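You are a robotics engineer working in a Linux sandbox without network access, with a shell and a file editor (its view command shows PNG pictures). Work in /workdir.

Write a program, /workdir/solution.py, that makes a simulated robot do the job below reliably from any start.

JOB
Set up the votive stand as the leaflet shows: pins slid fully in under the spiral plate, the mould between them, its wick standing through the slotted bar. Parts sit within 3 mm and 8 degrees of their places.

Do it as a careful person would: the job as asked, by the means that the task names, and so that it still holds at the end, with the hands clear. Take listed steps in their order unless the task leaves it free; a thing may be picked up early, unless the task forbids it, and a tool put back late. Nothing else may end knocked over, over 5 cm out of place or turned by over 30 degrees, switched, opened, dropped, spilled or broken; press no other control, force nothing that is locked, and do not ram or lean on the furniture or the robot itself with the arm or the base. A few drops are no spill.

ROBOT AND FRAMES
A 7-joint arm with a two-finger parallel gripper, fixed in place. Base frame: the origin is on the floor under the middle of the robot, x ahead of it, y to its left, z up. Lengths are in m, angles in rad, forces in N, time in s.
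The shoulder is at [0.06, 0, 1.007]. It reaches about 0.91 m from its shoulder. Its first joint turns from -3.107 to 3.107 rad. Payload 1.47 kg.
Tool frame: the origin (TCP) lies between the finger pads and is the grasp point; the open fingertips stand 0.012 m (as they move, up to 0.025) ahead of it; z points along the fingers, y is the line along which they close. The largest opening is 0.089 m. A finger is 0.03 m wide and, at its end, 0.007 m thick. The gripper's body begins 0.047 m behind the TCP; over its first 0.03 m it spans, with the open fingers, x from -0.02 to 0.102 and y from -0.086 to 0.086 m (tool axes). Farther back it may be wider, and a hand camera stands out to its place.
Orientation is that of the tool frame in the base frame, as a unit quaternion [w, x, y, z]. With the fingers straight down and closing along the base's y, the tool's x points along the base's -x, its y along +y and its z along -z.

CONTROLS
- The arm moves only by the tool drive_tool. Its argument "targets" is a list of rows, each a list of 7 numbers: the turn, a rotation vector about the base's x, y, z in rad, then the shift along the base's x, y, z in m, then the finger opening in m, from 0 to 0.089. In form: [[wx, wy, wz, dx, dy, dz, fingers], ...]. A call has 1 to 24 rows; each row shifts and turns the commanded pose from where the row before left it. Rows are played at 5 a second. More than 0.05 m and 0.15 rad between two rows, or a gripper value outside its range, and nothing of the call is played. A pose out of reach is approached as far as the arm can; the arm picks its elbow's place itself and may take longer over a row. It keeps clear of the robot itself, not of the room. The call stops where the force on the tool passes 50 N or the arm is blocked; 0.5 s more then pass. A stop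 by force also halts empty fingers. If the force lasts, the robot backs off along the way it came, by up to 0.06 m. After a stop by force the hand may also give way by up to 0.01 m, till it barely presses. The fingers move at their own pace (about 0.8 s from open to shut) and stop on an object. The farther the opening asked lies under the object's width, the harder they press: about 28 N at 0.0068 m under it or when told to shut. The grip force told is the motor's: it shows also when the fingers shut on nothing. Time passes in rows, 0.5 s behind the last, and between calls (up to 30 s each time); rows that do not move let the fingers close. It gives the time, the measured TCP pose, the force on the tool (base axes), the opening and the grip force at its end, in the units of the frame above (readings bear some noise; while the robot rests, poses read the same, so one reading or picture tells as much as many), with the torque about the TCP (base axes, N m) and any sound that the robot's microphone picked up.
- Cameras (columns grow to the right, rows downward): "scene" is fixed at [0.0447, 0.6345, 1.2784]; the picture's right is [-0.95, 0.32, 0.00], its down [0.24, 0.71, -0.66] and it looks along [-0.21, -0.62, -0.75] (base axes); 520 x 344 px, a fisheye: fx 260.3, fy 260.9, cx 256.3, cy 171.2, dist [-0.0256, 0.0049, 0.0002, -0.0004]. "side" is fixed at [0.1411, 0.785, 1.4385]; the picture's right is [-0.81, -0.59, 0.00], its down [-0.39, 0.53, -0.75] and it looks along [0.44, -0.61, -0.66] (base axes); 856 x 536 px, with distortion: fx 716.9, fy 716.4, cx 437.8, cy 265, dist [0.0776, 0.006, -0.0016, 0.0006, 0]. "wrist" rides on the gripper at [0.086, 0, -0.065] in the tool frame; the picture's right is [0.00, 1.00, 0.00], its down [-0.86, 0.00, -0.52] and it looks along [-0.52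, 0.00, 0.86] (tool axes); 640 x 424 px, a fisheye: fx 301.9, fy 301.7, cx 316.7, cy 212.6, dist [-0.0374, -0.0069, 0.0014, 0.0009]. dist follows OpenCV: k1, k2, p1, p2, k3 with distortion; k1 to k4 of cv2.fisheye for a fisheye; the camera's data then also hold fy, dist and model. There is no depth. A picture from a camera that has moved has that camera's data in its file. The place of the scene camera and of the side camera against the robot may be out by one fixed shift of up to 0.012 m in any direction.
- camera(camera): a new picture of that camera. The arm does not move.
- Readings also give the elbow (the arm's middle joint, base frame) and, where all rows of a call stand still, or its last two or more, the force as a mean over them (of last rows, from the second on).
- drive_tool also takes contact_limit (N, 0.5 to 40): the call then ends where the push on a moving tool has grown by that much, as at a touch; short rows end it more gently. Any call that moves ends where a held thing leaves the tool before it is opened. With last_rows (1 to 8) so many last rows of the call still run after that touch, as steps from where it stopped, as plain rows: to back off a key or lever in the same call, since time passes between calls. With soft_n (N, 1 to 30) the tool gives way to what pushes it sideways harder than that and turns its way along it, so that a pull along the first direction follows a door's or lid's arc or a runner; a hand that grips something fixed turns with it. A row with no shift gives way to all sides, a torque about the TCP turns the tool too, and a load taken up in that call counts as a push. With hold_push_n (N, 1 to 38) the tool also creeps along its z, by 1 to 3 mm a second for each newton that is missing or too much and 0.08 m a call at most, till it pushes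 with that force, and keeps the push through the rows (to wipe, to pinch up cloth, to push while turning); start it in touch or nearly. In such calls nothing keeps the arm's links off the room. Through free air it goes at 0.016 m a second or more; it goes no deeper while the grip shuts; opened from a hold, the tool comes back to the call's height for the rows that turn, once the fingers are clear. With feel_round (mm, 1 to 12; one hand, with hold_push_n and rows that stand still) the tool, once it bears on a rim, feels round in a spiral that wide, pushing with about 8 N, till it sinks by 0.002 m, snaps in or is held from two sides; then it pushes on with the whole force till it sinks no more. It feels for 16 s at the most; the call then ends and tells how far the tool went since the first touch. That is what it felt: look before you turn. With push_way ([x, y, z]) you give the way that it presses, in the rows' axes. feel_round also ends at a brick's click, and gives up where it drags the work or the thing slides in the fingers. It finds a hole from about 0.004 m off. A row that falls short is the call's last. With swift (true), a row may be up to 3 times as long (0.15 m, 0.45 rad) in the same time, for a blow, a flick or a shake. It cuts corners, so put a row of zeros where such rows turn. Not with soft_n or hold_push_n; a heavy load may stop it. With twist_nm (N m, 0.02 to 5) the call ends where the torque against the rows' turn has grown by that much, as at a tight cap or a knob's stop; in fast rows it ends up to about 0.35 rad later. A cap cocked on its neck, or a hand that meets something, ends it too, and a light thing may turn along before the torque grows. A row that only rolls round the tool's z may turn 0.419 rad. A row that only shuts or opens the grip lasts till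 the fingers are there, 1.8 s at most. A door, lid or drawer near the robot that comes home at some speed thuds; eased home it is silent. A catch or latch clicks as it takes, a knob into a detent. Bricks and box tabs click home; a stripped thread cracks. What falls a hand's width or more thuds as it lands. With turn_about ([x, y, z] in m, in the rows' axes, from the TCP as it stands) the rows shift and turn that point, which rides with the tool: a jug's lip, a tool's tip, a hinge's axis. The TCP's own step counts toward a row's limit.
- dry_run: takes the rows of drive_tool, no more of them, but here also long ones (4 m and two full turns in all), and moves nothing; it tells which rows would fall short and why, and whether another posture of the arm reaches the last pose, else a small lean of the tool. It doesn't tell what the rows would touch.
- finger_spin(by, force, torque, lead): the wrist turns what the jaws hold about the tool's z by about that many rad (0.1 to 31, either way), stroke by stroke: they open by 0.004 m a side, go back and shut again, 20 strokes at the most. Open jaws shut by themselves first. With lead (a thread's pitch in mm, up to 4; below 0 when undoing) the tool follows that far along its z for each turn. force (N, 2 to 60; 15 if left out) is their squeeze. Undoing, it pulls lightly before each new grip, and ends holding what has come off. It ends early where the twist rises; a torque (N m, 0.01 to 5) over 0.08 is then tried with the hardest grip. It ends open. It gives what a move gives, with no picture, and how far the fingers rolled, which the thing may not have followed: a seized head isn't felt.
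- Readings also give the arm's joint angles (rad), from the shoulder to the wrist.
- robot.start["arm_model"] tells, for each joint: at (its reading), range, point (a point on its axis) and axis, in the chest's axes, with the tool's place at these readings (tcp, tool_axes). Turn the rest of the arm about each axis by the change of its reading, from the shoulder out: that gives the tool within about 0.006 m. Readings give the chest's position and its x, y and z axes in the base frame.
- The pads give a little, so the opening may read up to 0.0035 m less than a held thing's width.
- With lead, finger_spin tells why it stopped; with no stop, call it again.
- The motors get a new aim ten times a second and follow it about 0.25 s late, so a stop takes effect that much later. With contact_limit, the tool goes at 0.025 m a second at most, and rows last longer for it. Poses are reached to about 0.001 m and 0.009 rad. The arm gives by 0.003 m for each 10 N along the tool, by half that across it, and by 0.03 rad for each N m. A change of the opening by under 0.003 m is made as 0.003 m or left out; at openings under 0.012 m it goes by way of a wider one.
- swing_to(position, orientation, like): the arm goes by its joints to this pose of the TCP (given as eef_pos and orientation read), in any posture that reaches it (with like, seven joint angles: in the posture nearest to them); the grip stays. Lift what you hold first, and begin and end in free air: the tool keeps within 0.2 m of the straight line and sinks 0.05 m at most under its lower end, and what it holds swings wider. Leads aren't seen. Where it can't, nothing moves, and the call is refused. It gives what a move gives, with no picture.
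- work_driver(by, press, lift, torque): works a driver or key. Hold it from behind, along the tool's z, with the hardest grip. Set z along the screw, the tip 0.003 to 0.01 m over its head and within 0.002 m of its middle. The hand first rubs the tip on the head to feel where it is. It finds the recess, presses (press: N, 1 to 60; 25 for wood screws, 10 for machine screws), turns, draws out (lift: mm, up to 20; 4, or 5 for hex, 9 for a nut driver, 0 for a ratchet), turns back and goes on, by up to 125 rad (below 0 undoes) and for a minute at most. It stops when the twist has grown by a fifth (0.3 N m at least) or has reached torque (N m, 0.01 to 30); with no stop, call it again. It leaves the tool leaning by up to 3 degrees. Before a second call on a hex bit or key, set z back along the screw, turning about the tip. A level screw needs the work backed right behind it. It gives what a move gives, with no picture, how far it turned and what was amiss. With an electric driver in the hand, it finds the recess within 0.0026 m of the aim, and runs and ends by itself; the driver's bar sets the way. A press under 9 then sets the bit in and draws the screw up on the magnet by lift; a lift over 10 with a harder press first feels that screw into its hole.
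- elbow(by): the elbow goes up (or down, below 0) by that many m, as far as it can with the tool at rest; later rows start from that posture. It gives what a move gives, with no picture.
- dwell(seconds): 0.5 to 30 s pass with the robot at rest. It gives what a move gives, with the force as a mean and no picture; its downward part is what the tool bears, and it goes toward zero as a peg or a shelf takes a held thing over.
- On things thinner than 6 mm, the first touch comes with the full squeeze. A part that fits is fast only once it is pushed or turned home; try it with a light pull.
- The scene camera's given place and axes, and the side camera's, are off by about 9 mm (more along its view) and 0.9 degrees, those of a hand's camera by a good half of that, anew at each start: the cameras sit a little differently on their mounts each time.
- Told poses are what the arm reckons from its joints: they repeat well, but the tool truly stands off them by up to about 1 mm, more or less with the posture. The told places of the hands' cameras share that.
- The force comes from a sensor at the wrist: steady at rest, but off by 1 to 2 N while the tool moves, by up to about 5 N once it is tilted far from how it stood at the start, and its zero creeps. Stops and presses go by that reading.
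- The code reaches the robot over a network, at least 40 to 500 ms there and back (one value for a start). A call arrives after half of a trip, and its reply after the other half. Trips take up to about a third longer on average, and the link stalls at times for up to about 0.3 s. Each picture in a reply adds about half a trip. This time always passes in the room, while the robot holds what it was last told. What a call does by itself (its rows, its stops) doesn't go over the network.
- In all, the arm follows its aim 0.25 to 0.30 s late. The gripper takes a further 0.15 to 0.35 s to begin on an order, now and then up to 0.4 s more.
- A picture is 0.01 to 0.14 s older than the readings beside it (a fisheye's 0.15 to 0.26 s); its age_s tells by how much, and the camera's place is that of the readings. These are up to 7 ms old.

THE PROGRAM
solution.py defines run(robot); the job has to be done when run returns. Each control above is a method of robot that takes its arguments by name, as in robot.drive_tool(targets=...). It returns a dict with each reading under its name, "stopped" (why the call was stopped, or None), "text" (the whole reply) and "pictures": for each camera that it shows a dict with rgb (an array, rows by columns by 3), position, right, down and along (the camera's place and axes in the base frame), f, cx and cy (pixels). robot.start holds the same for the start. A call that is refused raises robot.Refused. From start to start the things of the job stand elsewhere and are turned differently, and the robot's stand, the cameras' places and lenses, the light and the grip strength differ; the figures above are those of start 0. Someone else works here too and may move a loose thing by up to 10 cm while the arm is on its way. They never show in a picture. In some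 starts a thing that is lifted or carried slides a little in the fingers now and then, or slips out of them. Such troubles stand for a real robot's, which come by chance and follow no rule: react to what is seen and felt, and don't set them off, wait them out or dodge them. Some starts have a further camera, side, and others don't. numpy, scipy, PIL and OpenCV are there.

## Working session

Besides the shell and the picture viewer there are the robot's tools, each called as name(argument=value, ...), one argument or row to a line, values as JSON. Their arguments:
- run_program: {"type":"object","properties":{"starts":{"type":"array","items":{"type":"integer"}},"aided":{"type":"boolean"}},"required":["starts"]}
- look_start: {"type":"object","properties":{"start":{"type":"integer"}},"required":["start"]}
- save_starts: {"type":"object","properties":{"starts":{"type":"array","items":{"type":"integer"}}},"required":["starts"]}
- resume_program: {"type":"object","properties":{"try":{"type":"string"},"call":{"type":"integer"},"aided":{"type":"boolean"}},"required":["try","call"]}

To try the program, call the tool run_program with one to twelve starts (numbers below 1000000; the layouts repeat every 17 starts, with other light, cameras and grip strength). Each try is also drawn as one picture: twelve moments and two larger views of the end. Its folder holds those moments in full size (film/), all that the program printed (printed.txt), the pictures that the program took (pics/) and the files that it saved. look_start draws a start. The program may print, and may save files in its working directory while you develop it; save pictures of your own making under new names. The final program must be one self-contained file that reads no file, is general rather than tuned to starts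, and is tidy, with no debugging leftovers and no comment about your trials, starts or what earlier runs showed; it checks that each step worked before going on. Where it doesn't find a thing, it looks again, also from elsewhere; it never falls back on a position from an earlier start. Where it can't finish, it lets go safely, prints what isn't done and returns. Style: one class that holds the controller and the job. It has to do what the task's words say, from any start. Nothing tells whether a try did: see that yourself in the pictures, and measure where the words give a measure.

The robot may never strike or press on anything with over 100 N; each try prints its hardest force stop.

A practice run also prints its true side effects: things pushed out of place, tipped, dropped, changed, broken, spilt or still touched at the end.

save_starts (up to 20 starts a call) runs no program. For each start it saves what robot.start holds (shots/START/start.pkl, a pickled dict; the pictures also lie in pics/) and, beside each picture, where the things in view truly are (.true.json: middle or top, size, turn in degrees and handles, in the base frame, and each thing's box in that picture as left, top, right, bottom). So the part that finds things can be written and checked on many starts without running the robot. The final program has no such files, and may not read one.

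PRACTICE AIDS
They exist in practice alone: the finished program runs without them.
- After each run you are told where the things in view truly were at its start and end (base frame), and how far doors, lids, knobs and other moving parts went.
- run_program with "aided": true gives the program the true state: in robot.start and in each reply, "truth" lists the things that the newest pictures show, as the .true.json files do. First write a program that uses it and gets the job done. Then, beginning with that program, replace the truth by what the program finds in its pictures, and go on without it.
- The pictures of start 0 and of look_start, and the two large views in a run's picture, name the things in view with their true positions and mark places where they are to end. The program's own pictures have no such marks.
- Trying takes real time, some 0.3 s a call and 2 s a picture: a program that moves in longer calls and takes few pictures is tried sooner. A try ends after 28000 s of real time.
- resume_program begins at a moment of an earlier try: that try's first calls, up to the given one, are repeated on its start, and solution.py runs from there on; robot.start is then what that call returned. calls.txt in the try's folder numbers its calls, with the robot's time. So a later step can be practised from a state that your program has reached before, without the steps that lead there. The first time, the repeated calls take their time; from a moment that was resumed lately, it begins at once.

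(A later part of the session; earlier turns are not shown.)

View /tmp/s0.png

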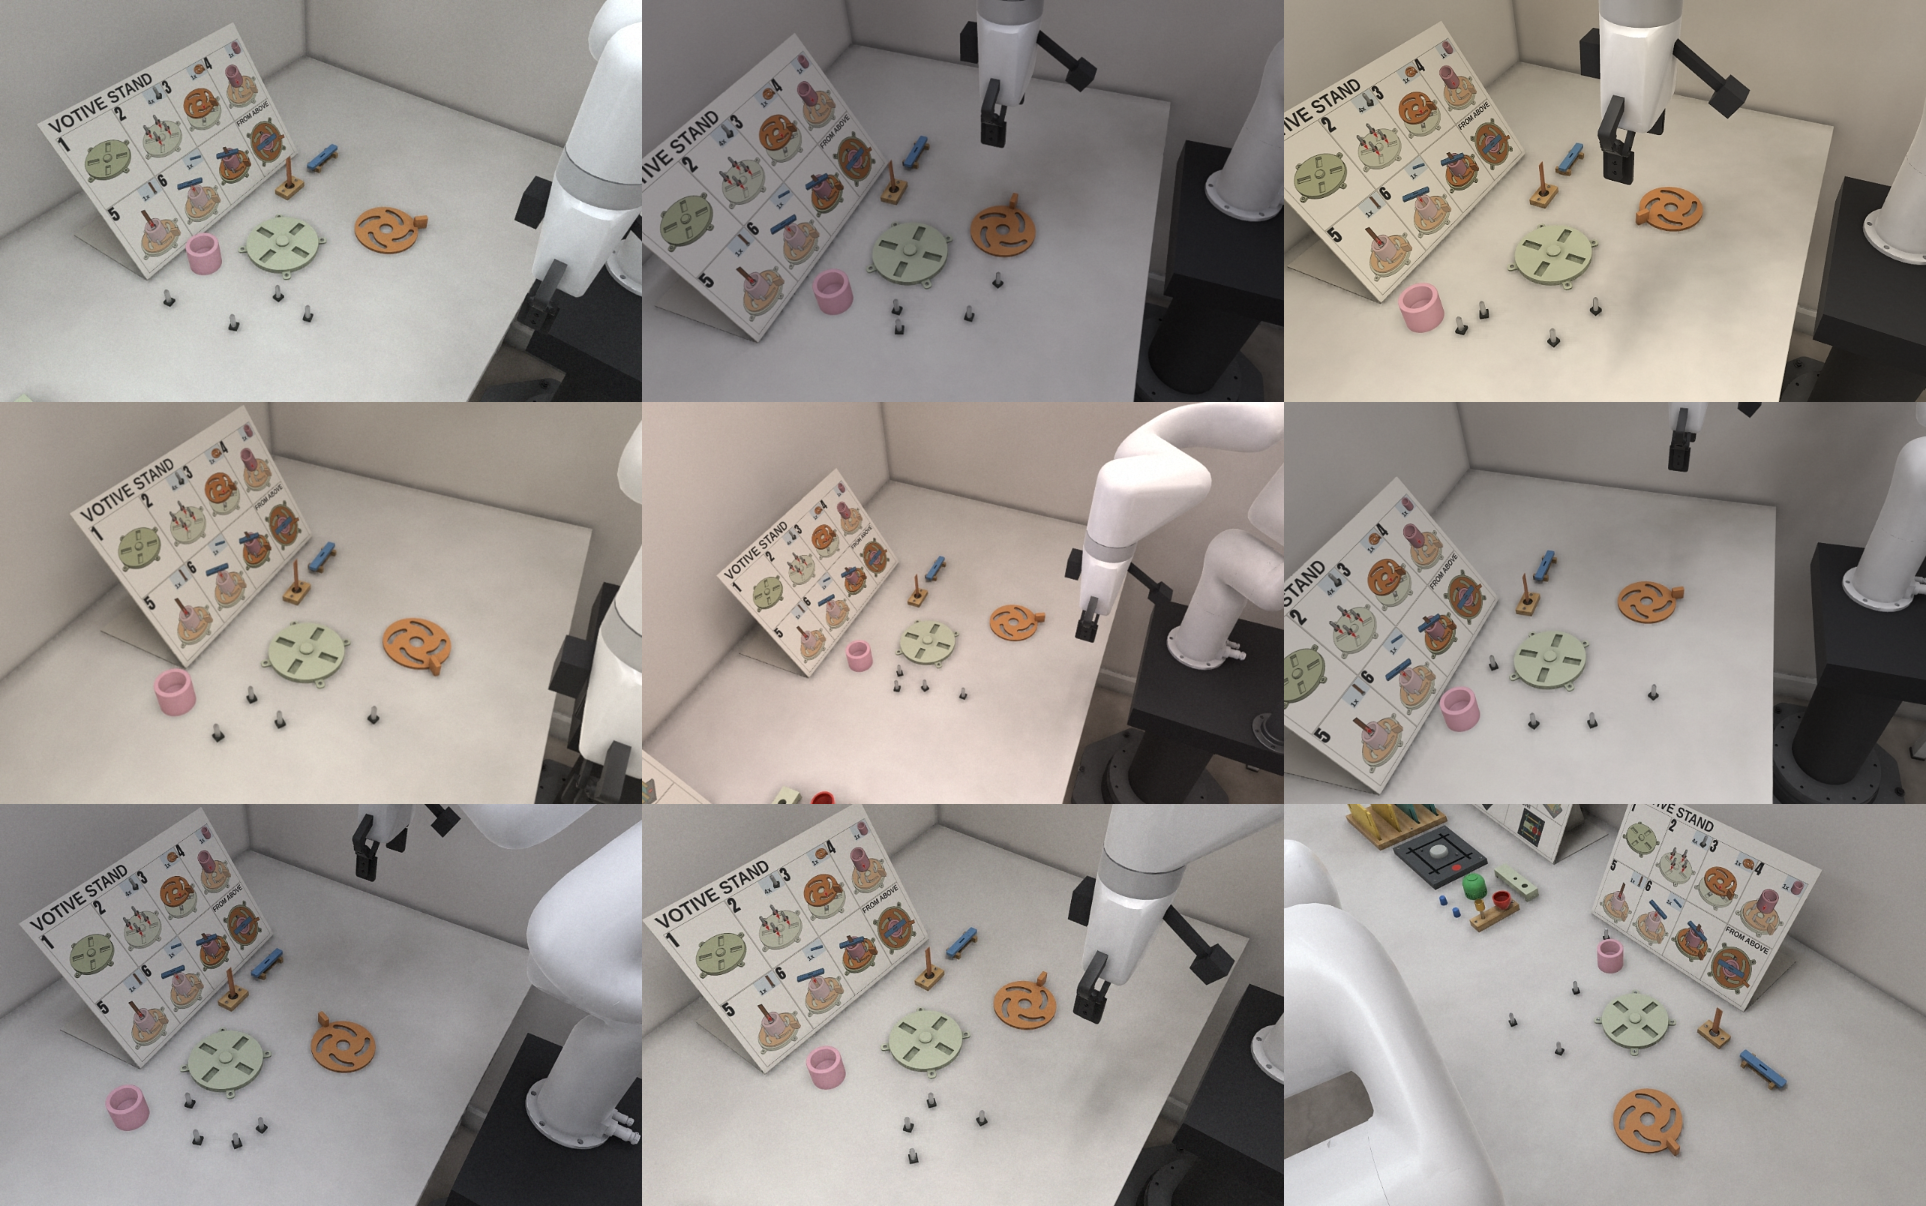

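View /tmp/s1.png

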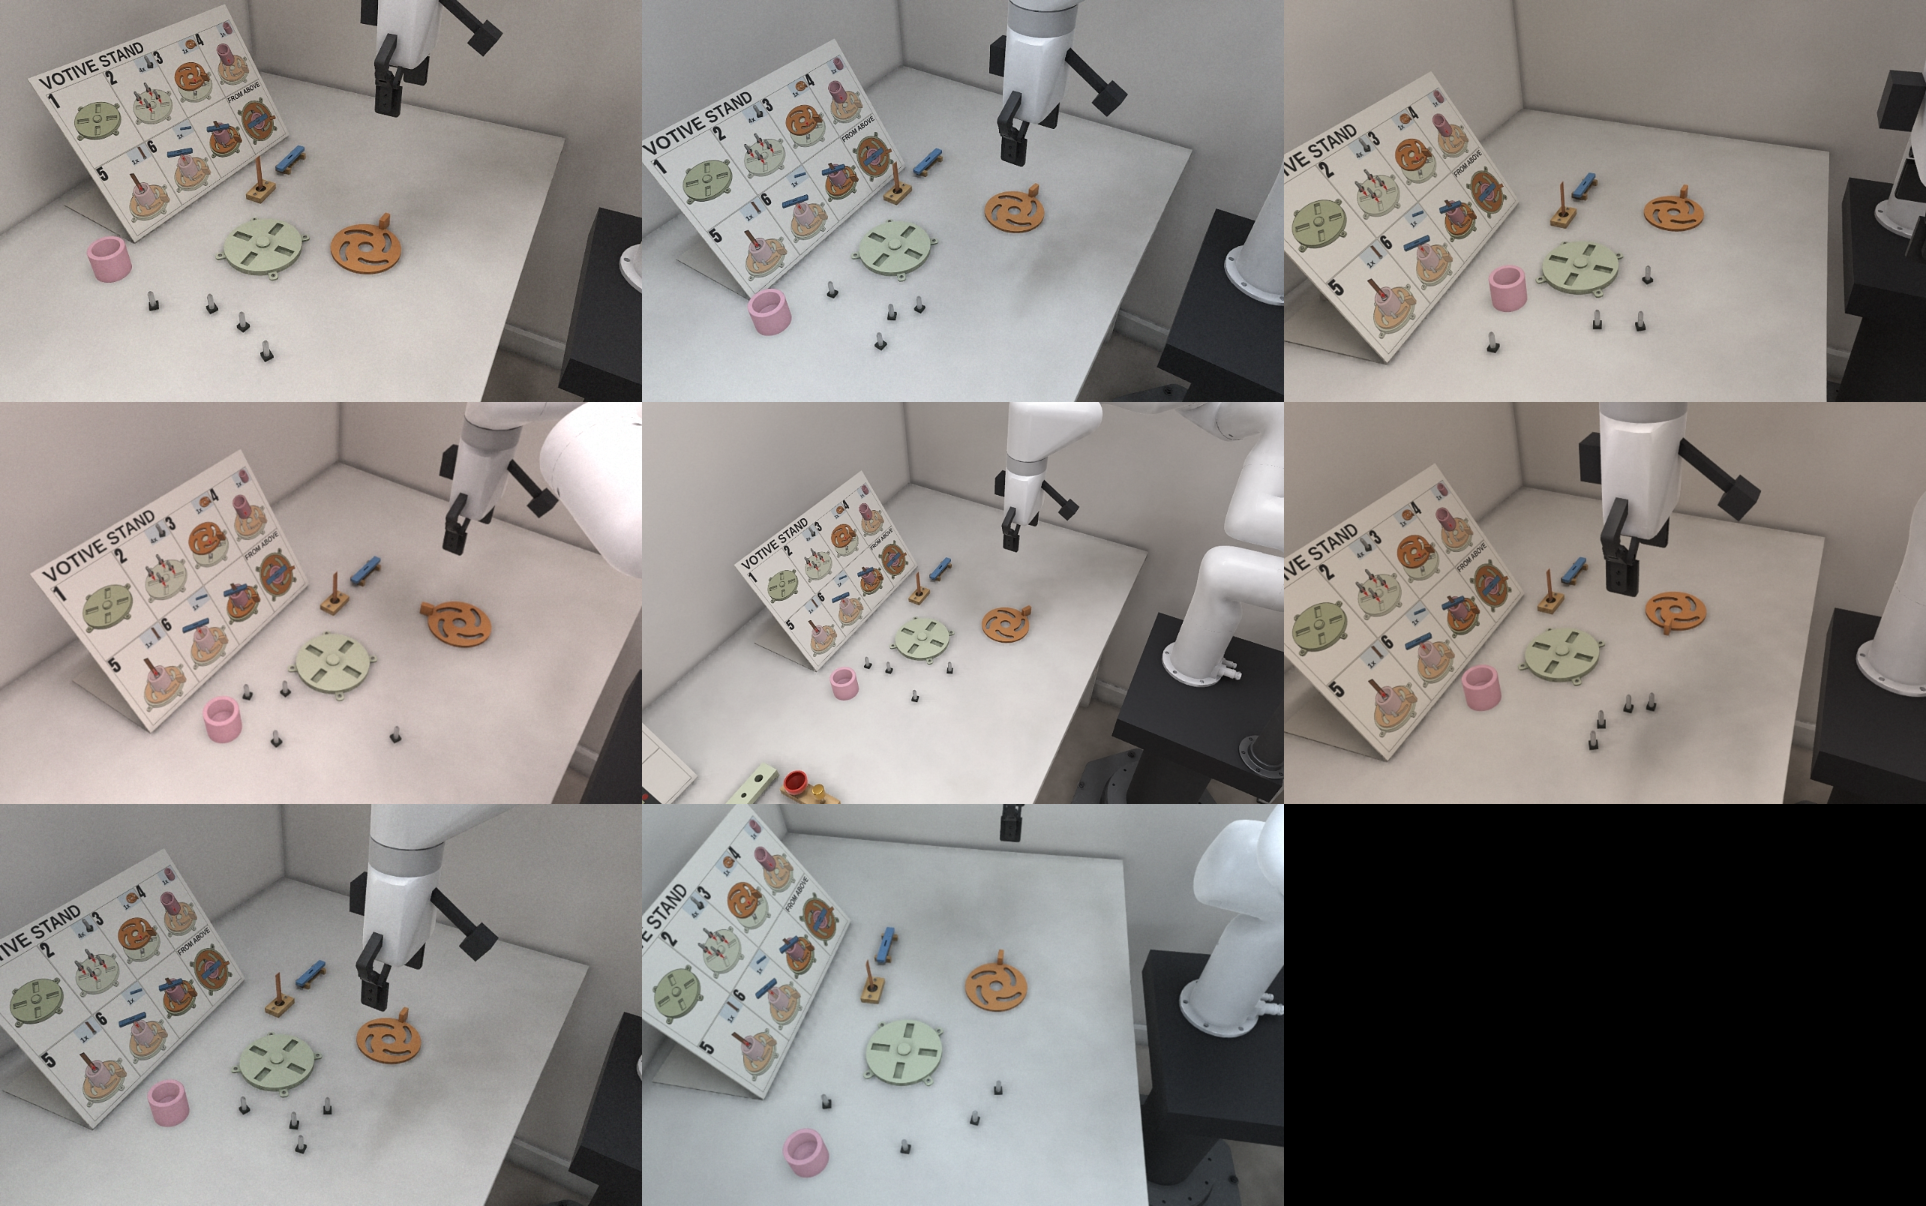

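```bash
mkdir -p /workdir/dev; cd /workdir; cat > dev/ctl.py <<'EOF'
import numpy as np, pickle
from scipy.spatial.transform import Rotation as Rot
DOWN=np.diag([-1.,1,-1])
def Rz(a): return Rot.from_rotvec([0,0,a]).as_matrix()
def Ry(a): return Rot.from_rotvec([0,a,0]).as_matrix()
def Rx(a): return Rot.from_rotvec([a,0,0]).as_matrix()
def q2R(q): return Rot.from_quat([q[1],q[2],q[3],q[0]]).as_matrix()
class C:
    def __init__(s,robot):
        s.r=robot; s.last=robot.start
        s.p=np.array(robot.start['eef_pos']); s.R=q2R(robot.start['orientation']); s.g=0.089; s.n=0; s.log=[]
    def move(s,p=None,R=None,g=None,step=0.04,**kw):
        p=s.p if p is None else np.array(p,float); R=s.R if R is None else R
        if g is not None: s.g=g
        w=Rot.from_matrix(R@s.R.T).as_rotvec(); d=p-s.p
        n=int(max(1,np.ceil(np.linalg.norm(d)/step),np.ceil(np.linalg.norm(w)/0.14)))
        rows=[[*(w/n),*(d/n),s.g]]*n
        rows=[[float(x) for x in r] for r in rows]
        while rows:
            s.last=s.r.drive_tool(targets=rows[:24],**kw); rows=rows[24:]
        s.p=p;s.R=R
        print('move',np.round(p,4),'->',s.last['eef_pos'],s.last['stopped'],list(s.last.get('pictures',{})),s.last['time'])
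        return s.last
    def snap(s,name):
        s.r.dwell(seconds=0.5)
        o=s.r.camera(camera='wrist')
        pickle.dump(o,open(f'v_{name}.pkl','wb'))
        return o
    def look(s,name,target,dist,yaw,pitch,g=None):
        R=Rz(np.radians(yaw))@Ry(-np.radians(pitch))@DOWN
        al=R@np.array([-0.516,0,0.857])
        cam=np.array(target)-dist*al
        p=cam-R@np.array([0.086,0,-0.065])
        s.move(p,R,g); return s.snap(name)
EOF
cat dev/ctl.py > solution.py; cat >> solution.py <<'EOF'
def run(robot):
    c=C(robot)
    o=c.move([0.40,0.28,1.0],DOWN); print(o['text']); print(o.keys())
    o=c.snap('over0'); print(o['text'],o.keys())
    c.look('leafall',[0.83,0.28,0.86],0.33,0,25)
    for i,y in enumerate([0.40,0.30,0.20,0.12]):
        c.look(f'leafhi{i}',[0.85,y,0.89],0.16,0,29)
    for i,y in enumerate([0.12,0.20,0.30,0.40]):
        c.look(f'leaflo{i}',[0.795,y,0.79],0.17,0,10)
    c.move([0.5,0.28,0.95],DOWN)
    c.look('basetop',[0.60,0.28,0.73],0.20,0,-31)
    c.look('base1',[0.60,0.28,0.73],0.17,0,0)
    c.look('platetop',[0.46,0.155,0.725],0.20,0,-31)
    c.look('plate1',[0.46,0.155,0.725],0.17,0,0)
    c.look('plate2',[0.46,0.155,0.725],0.17,-60,0)
EOF
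```

```text
(no output)
```

run_program(
  starts=[0],
  aided=true,
)

```text
start 0: the program ran to its end; ended at 62 s after 46 calls; force stops 0; side effects: none; picture: runs/002_start0/film.png
truly, at the start (base frame, m): sliding pin middle [0.518, 0.394, 0.736], turned -93.0 degrees; sliding pin middle [0.538, 0.477, 0.736], turned -67.0 degrees; sliding pin middle [0.456, 0.396, 0.736], turned -72.0 degrees; sliding pin middle [0.653, 0.503, 0.736], turned -82.0 degrees; spiral plate middle [0.454, 0.151, 0.733], turned -120.0 degrees; votive mould middle [0.666, 0.411, 0.745], turned 107.0 degrees; short wooden wick middle [0.672, 0.175, 0.763], turned -90.0 degrees; slotted bar middle [0.672, 0.065, 0.735], turned -90.0 degrees
truly, at the end (base frame, m): sliding pin middle [0.518, 0.394, 0.736], turned -93.0 degrees; sliding pin middle [0.538, 0.477, 0.736], turned -67.0 degrees; sliding pin middle [0.456, 0.396, 0.736], turned -72.0 degrees; sliding pin middle [0.653, 0.503, 0.736], turned -82.0 degrees; spiral plate middle [0.454, 0.151, 0.733], turned -120.0 degrees; votive mould middle [0.666, 0.411, 0.745], turned 107.0 degrees; short wooden wick middle [0.672, 0.175, 0.763], turned -90.0 degrees; slotted bar middle [0.672, 0.065, 0.735], turned -90.0 degrees; votive stand leaflet middle [0.817, 0.288, 0.848], turned -88.0 degrees
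move [0.4  0.28 1.  ] -> [0.3997, 0.28, 1.0001] None [] 2.9
time: 2.9
eef_pos: [0.3997, 0.28, 1.0001]
orientation: [-0.001, 0.0, 1.0, -0.001]
ft_force: [-0.1, 0.1, -0.2]
ft_torque: [-0.01, -0.01, 0.0]
grip_width: 0.0887
gripper_force: 0.0
joint angles: [1.028, -0.122, -0.323, 2.072, -0.042, 1.189, -2.419]
elbow: [0.0809, 0.0032, 1.3041]
joints allow a turn about the tool's z of: [5.411, -0.698]
chest position: [0.0, -0.0002, 1.0068]
chest axes: [[1.0, 0.0, 0.0], [0.0, 1.0, 0.0], [0.0, 0.0, 1.0]]
dict_keys(['stopped', 'text', 'time', 'eef_pos', 'orientation', 'ft_force', 'ft_torque', 'grip_width', 'gripper_force', 'joint angles', 'elbow', "joints allow a turn about the tool's z of", 'chest position', 'chest axes', 'truth', 'pictures'])
taken dict_keys(['stopped', 'text', 'taken', 'truth', 'pictures'])
move [0.6616 0.28   1.0218] -> [0.6609, 0.2805, 1.0218] None [] 7.2
move [0.818  0.4    0.9547] -> [0.7715, 0.3653, 0.9737] None [] 10.8
move [0.818  0.3    0.9547] -> [0.7724, 0.2654, 0.9745] None [] 14.9
move [0.818  0.2    0.9547] -> [0.7731, 0.1642, 0.9749] None [] 18.2
move [0.818  0.12   0.9547] -> [0.7727, 0.0857, 0.9744] None [] 22.2
move [0.7793 0.12   0.8692] -> [0.7345, 0.0856, 0.8898] None [] 25.4
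move [0.7793 0.2    0.8692] -> [0.7339, 0.1642, 0.8879] None [] 29.3
move [0.7793 0.3    0.8692] -> [0.7337, 0.2641, 0.8878] None [] 32.7
move [0.7793 0.4    0.8692] -> [0.7337, 0.326, 0.8882] None [] 36.0
move [0.5  0.28 0.95] -> [0.4546, 0.2072, 0.9687] None [] 41.2
move [0.6401 0.28   0.8301] -> [0.5941, 0.2071, 0.8496] None [] 43.9
move [0.5983 0.28   0.8107] -> [0.5525, 0.207, 0.8304] None [] 47.3
move [0.5001 0.155  0.8251] -> [0.4534, 0.0824, 0.8443] None [] 51.5
move [0.4583 0.155  0.8057] -> [0.4119, 0.0821, 0.8256] None [] 55.6
move [0.4591 0.1565 0.8057] -> [0.4132, 0.0835, 0.8254] None [] 59.8
```

```bash
cd /workdir; ls runs/002_start0 runs/002_start0/*/; head -c 2500 runs/002_start0/calls.txt
```

```text
runs/002_start0:
calls.txt
film
film.png
pics
printed.txt
solution.py
v_base1.pkl
v_basetop.pkl
v_leafall.pkl
v_leafhi0.pkl
v_leafhi1.pkl
v_leafhi2.pkl
v_leafhi3.pkl
v_leaflo0.pkl
v_leaflo1.pkl
v_leaflo2.pkl
v_leaflo3.pkl
v_over0.pkl
v_plate1.pkl
v_plate2.pkl
v_platetop.pkl

runs/002_start0/film/:
00_0s.png
01_7s.png
02_12s.png
03_18s.png
04_24s.png
05_29s.png
06_34s.png
07_41s.png
08_47s.png
09_53s.png
10_60s.png
11_62s.png

runs/002_start0/pics/:
000_scene.json
000_scene.png
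000_side.json
000_side.png
000_wrist.json
000_wrist.png
003_wrist.json
003_wrist.png
007_wrist.json
007_wrist.png
010_wrist.json
010_wrist.png
014_wrist.json
014_wrist.png
018_wrist.json
018_wrist.png
022_wrist.json
022_wrist.png
025_wrist.json
025_wrist.png
029_wrist.json
029_wrist.png
032_wrist.json
032_wrist.png
036_wrist.json
036_wrist.png
041_wrist.json
041_wrist.png
045_wrist.json
045_wrist.png
049_wrist.json
049_wrist.png
052_wrist.json
052_wrist.png
056_wrist.json
056_wrist.png
1 2.9 s drive_tool
2 4.2 s dwell
3 4.5 s camera
4 7.2 s drive_tool
5 8.5 s dwell
6 8.8 s camera
7 10.8 s drive_tool
8 12.2 s dwell
9 12.5 s camera
10 14.9 s drive_tool
11 16.2 s dwell
12 16.5 s camera
13 18.2 s drive_tool
14 19.5 s dwell
15 19.9 s camera
16 22.2 s drive_tool
17 23.5 s dwell
18 23.8 s camera
19 25.4 s drive_tool
20 26.7 s dwell
21 27.0 s camera
22 29.3 s drive_tool
23 30.7 s dwell
24 31.0 s camera
25 32.7 s drive_tool
26 34.0 s dwell
27 34.4 s camera
28 36.0 s drive_tool
29 37.2 s dwell
30 37.5 s camera
31 41.2 s drive_tool
32 43.9 s drive_tool
33 45.2 s dwell
34 45.5 s camera
35 47.3 s drive_tool
36 48.6 s dwell
37 48.9 s camera
38 51.5 s drive_tool
39 52.8 s dwell
40 53.0 s camera
41 55.6 s drive_tool
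42 56.9 s dwell
43 57.2 s camera
44 59.8 s drive_tool
45 61.1 s dwell
46 61.4 s camera
```

View /workdir/runs/002_start0/film.png

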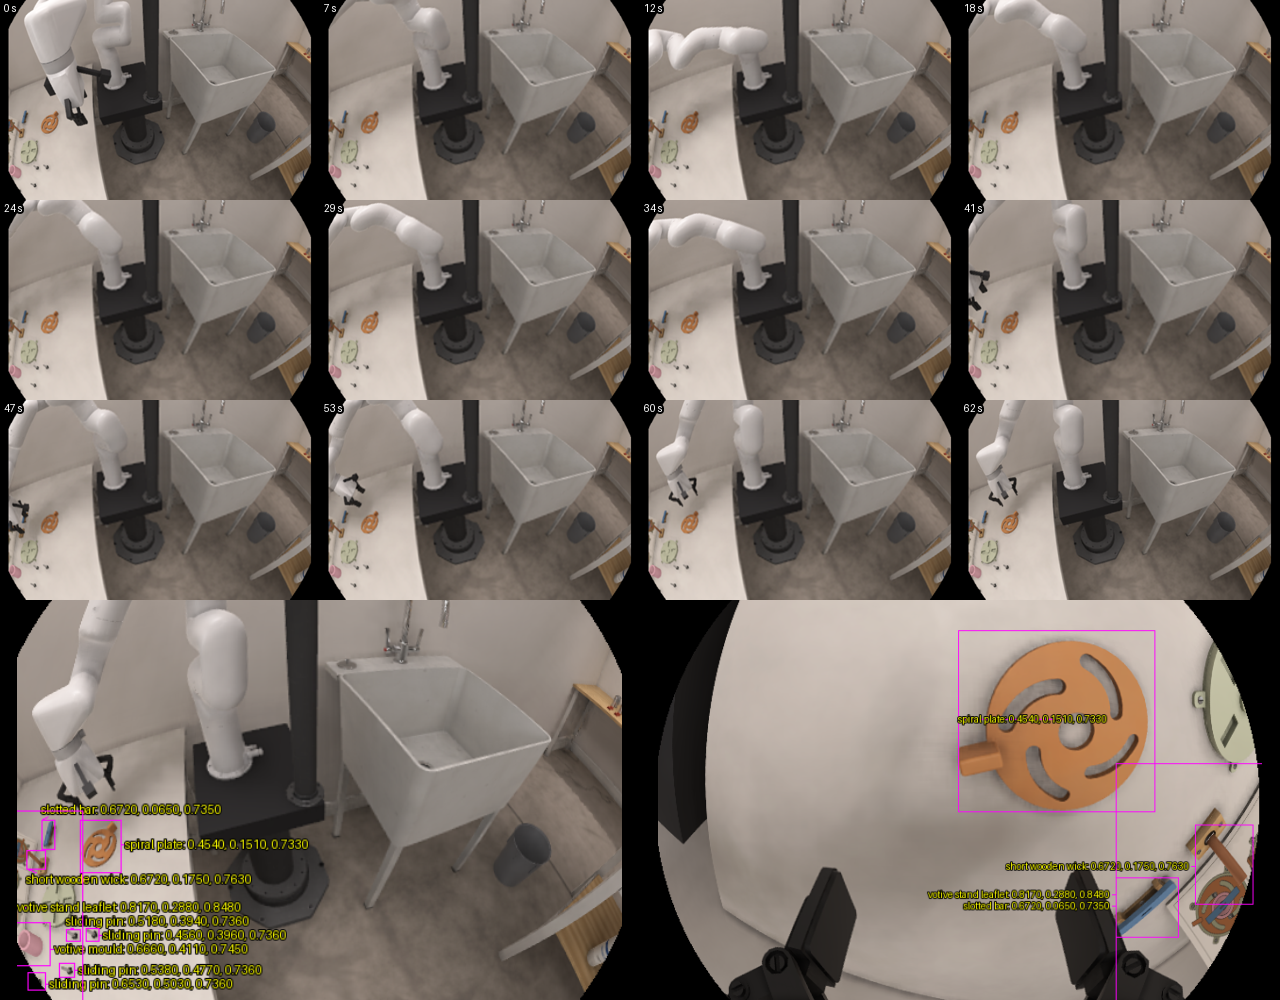

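```bash
cd /workdir; cat > dev/mont.py <<'EOF'
import sys,pickle,cv2,numpy as np
d=sys.argv[1]; out=sys.argv[2]; cols=int(sys.argv[3]); sc=float(sys.argv[4]); names=sys.argv[5:]
ims=[]
for n in names:
    rot=n.endswith('^'); n=n.rstrip('^')
    o=pickle.load(open(f'{d}/v_{n}.pkl','rb')); im=o['pictures']['wrist']['rgb'][...,::-1]
    if rot: im=im[::-1,::-1]
    im=cv2.resize(np.ascontiguousarray(im),None,fx=sc,fy=sc,interpolation=cv2.INTER_CUBIC)
    cv2.putText(im,n,(5,20),0,0.7,(0,255,255),2); ims.append(im)
while len(ims)%cols: ims.append(ims[0]*0)
cv2.imwrite(out,np.vstack([np.hstack(ims[i:i+cols]) for i in range(0,len(ims),cols)]))
EOF
python3 dev/mont.py runs/002_start0 /tmp/a.png 2 1.5 leafhi1^ leafhi3^ leaflo2^ leaflo1^
```

```text
(no output)
```

View /tmp/a.png

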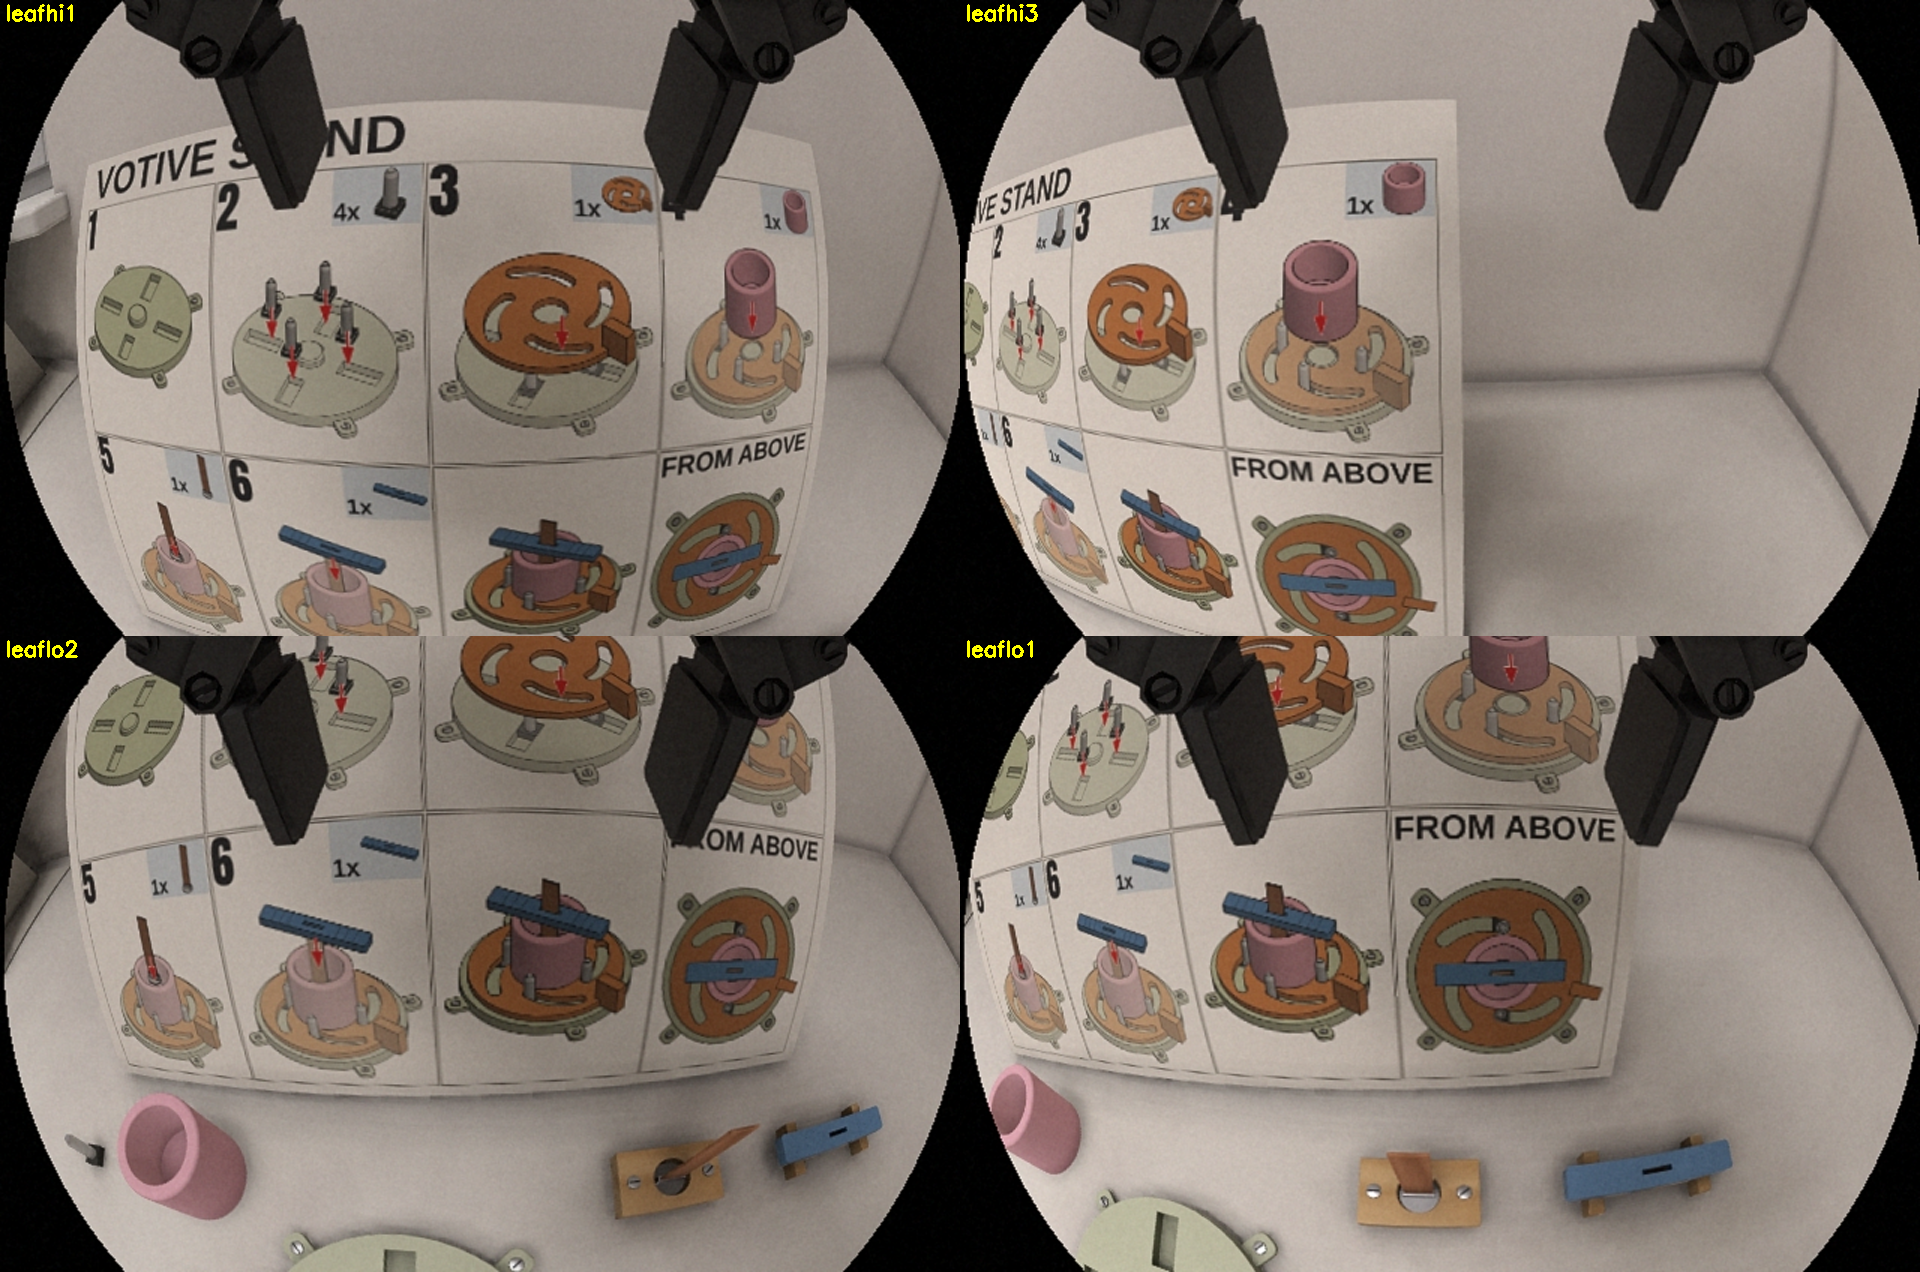

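```bash
cd /workdir; cat > dev/cam.py <<'EOF'
import numpy as np,pickle,cv2
from scipy.spatial.transform import Rotation as Rot
class Cam:
    def __init__(s,p):
        s.rgb=p['rgb']; s.pos=np.array(p['position'],float)
        M=np.array([p['right'],p['down'],p['along']],float).T
        u,_,v=np.linalg.svd(M); s.R=u@v
        s.f=np.array([p['f'],p.get('fy',p['f'])]); s.c=np.array([p['cx'],p['cy']]); s.k=np.array(p['dist']); s.model=p['model']
    def proj(s,P):
        q=(np.asarray(P,float)-s.pos)@s.R
        r=np.hypot(q[...,0],q[...,1]); th=np.arctan2(r,q[...,2]); t2=th*th; k=s.k
        if s.model=='fisheye':
            td=th*(1+t2*(k[0]+t2*(k[1]+t2*(k[2]+t2*k[3]))))
            return q[...,:2]*(td/np.maximum(r,1e-12))[...,None]*s.f+s.c
        x=q[...,0]/q[...,2];y=q[...,1]/q[...,2];r2=x*x+y*y
        a=1+r2*(k[0]+r2*(k[1]+r2*k[4]))
        return np.stack([x*a+2*k[2]*x*y+k[3]*(r2+2*x*x),y*a+k[2]*(r2+2*y*y)+2*k[3]*x*y],-1)*s.f+s.c
    def ray(s,uv):
        m=(np.asarray(uv,float)-s.c)/s.f; td=np.linalg.norm(m,axis=-1); th=td.copy(); k=s.k
        for _ in range(8):
            t2=th*th; th=td/(1+t2*(k[0]+t2*(k[1]+t2*(k[2]+t2*k[3]))))
        d=np.concatenate([m*(np.sin(th)/np.maximum(td,1e-12))[...,None],np.cos(th)[...,None]],-1)
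        return d@s.R.T
    def at(s,uv,z):
        d=s.ray(uv); return s.pos+d*((z-s.pos[2])/d[...,2])[...,None]
    def warp(s,o,u,v,w,h,res):
        a=(np.arange(int(w/res))-int(w/res)/2+.5)*res; b=(np.arange(int(h/res))-int(h/res)/2+.5)*res
        P=np.array(o)+a[None,:,None]*np.array(u)+b[:,None,None]*np.array(v)
        m=s.proj(P).astype(np.float32)
        return cv2.remap(s.rgb,m[...,0],m[...,1],cv2.INTER_CUBIC)
def load(d,n): return Cam(pickle.load(open(f'{d}/v_{n}.pkl','rb'))['pictures']['wrist'])
EOF
cat > /tmp/t.py <<'EOF'
import sys; sys.path.insert(0,'/workdir/dev')
from cam import *
from scipy.optimize import minimize
d='/workdir/runs/002_start0'
cs=[load(d,n) for n in ['leaflo0','leaflo1','leaflo2','leafhi3','leafhi2']]
def frame(x):
    yaw,lean,off=x
    n=np.array([-np.cos(lean)*np.cos(yaw),-np.cos(lean)*np.sin(yaw),np.sin(lean)])
    u=np.array([np.sin(yaw),-np.cos(yaw),0]); v=np.cross(u,n)
    if v[2]>0:v=-v
    return np.array([0.80,0.19,0.80])+n*off,u,v
def cost(x):
    o,u,v=frame(x)
    ims=[cv2.GaussianBlur(c.warp(o,u,v,0.16,0.09,0.001).astype(np.float32).mean(2),(0,0),sg) for c in cs[:3]]
    ims=[(i-i.mean())/i.std() for i in ims]
    return np.mean((ims[0]-ims[1])**2)+np.mean((ims[2]-ims[1])**2)
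best=None
for off in [-0.03,-0.015,0,0.015,0.03]:
  x=[np.radians(2),np.radians(30),off]
  for sg in [4,1]:
    r=minimize(cost,x,method='Nelder-Mead',options=dict(initial_simplex=np.array(x)+np.vstack([np.zeros(3),np.diag([.05,.05,.01])])));x=r.x
  print(r.fun,np.degrees(x[:2]),x[2])
  if best is None or r.fun<best.fun: best=r
o,u,v=frame(best.x)
a=cs[1].warp(o,u,v,0.22,0.13,0.00012)
cv2.imwrite('/tmp/a.png',a[...,::-1])
EOF
python3 /tmp/t.py; python3 dev/mont.py runs/002_start0 /tmp/b.png 2 1.5 basetop base1 platetop plate1
```

```text
0.4032011032104492 [-28.25721374 119.29006946] -0.003918641252638482
0.6260108351707458 [-0.25983036  0.6646115 ] 0.029653437063637864
0.626187801361084 [-0.2748747   0.71210673] 0.02975204125663553
0.626215934753418 [-0.37777615  0.6376143 ] 0.029783896939758196
0.6261954307556152 [-0.28655765  0.81859891] 0.029877580003605405
```

View /tmp/a.png

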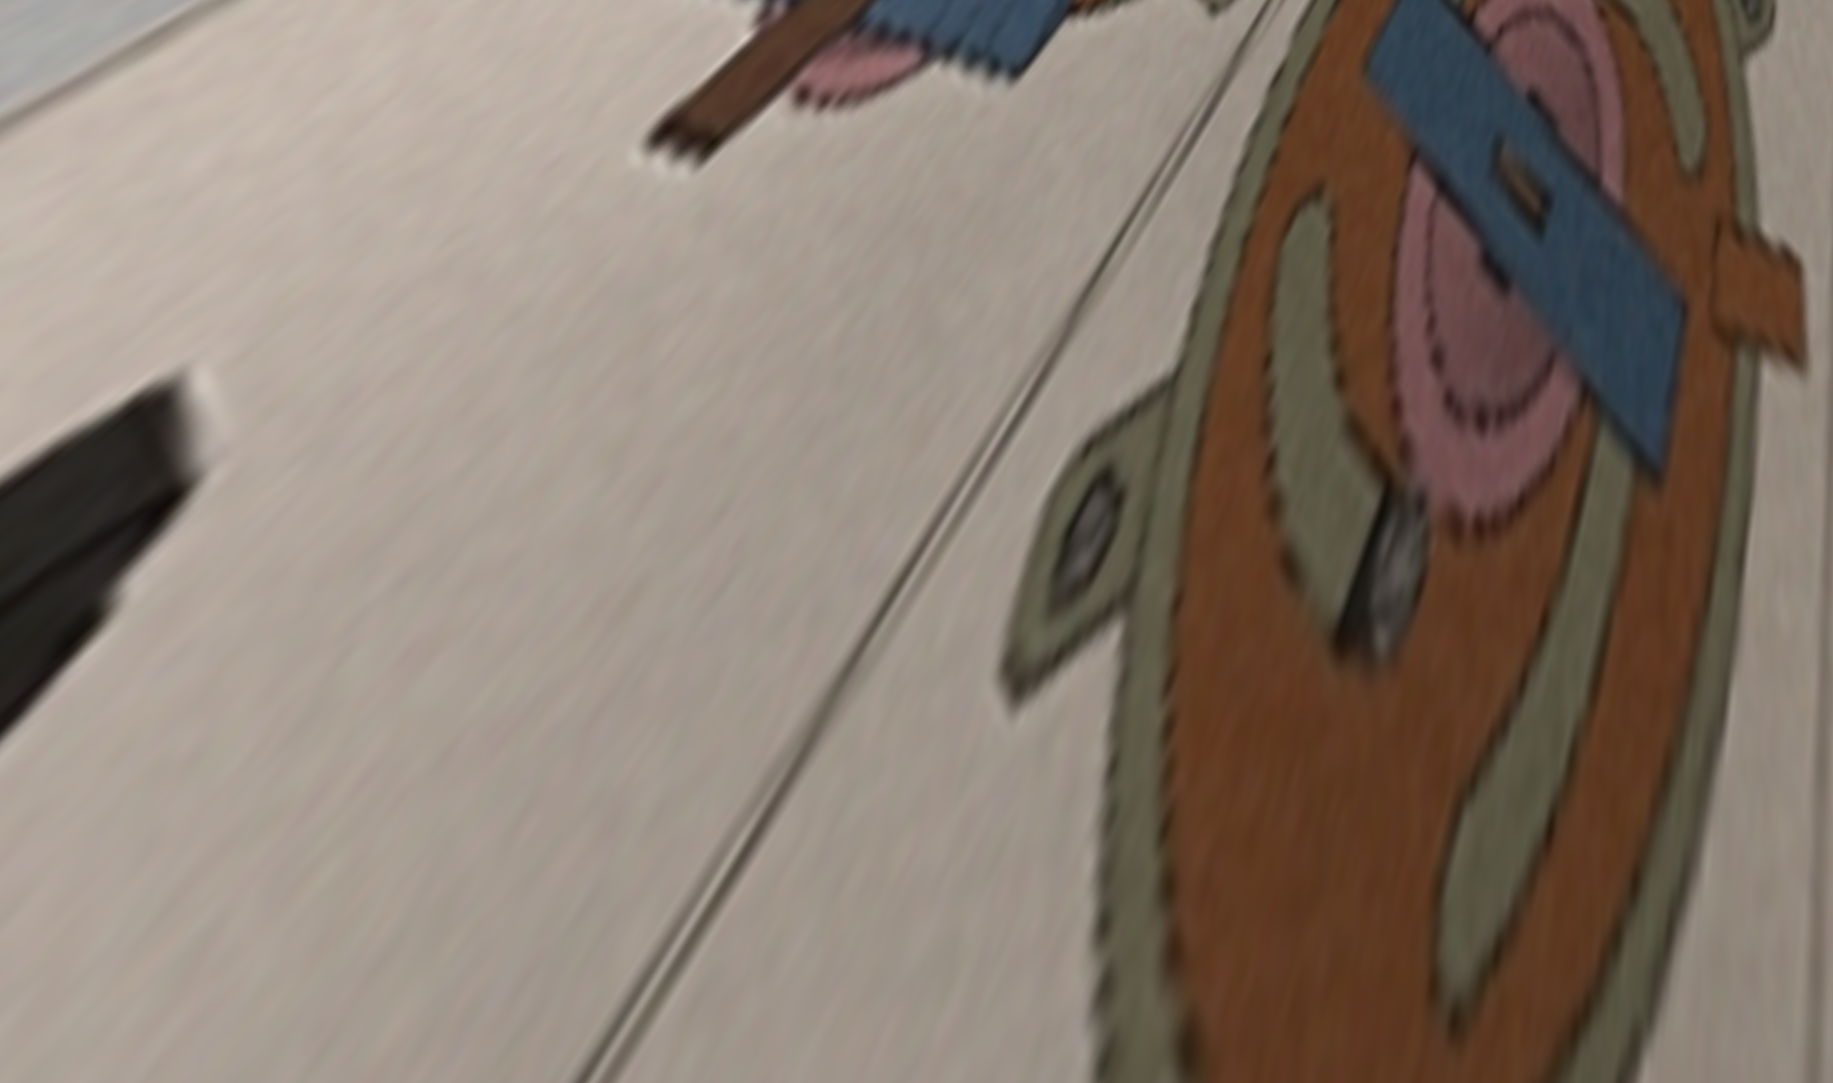

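View /tmp/b.png

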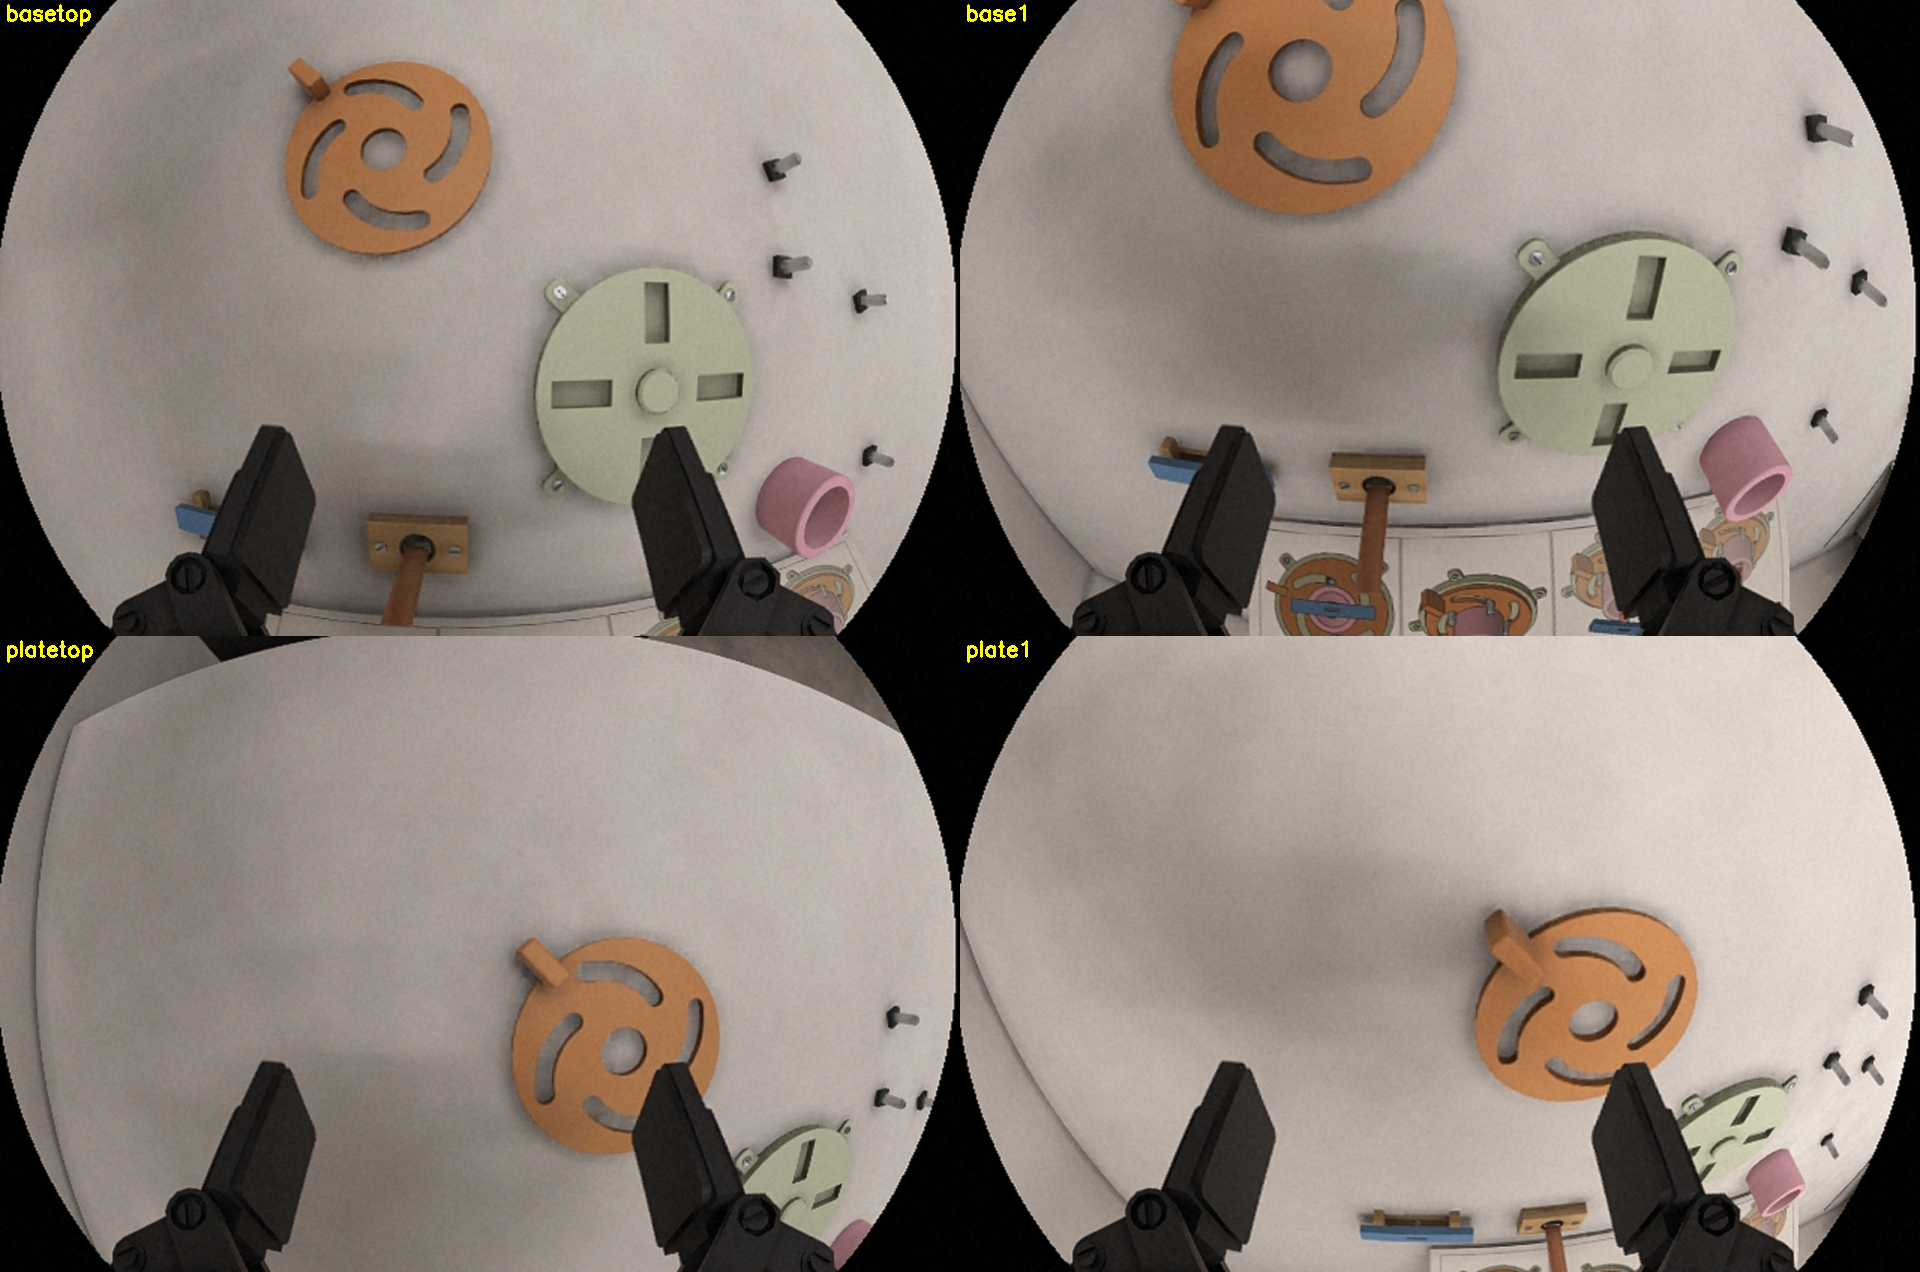

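```bash
cd /workdir; cat > /tmp/t.py <<'EOF'
import sys; sys.path.insert(0,'/workdir/dev')
from cam import *
d='/workdir/runs/002_start0'
cs=[load(d,n) for n in ['leaflo0','leaflo1','leaflo2','leafhi3','leafhi2']]
def frame(x):
    yaw,lean,off=x
    n=np.array([-np.cos(lean)*np.cos(yaw),-np.cos(lean)*np.sin(yaw),np.sin(lean)])
    u=np.array([np.sin(yaw),-np.cos(yaw),0]); v=np.cross(u,n)
    if v[2]>0:v=-v
    return np.array([0.78,0.19,0.79])+n*off,u,v
def cost(x):
    o,u,v=frame(x)
    ims=[cv2.GaussianBlur(c.warp(o,u,v,0.14,0.07,0.001).astype(np.float32).mean(2),(0,0),1) for c in cs[:3]]
    ims=[(i-i.mean())/i.std() for i in ims]
    return np.mean((ims[0]-ims[1])**2)+np.mean((ims[2]-ims[1])**2)
r=min((cost([np.radians(2),np.radians(l),off]),l,off) for l in range(16,42,2) for off in np.arange(-0.04,0.04,0.001))
print(r)
o,u,v=frame([np.radians(2),np.radians(r[1]),r[2]])
a=cs[1].warp(o,u,v,0.22,0.13,0.00014)
b=cs[4].warp(o-v*0.125-u*0.06,u,v,0.33,0.12,0.00021)
cv2.imwrite('/tmp/a.png',np.vstack([a[:,:1570],b[:,:1570]])[...,::-1])
EOF
python3 /tmp/t.py
```

```text
(np.float32(0.20342968), 30, np.float64(0.015000000000000048))
```

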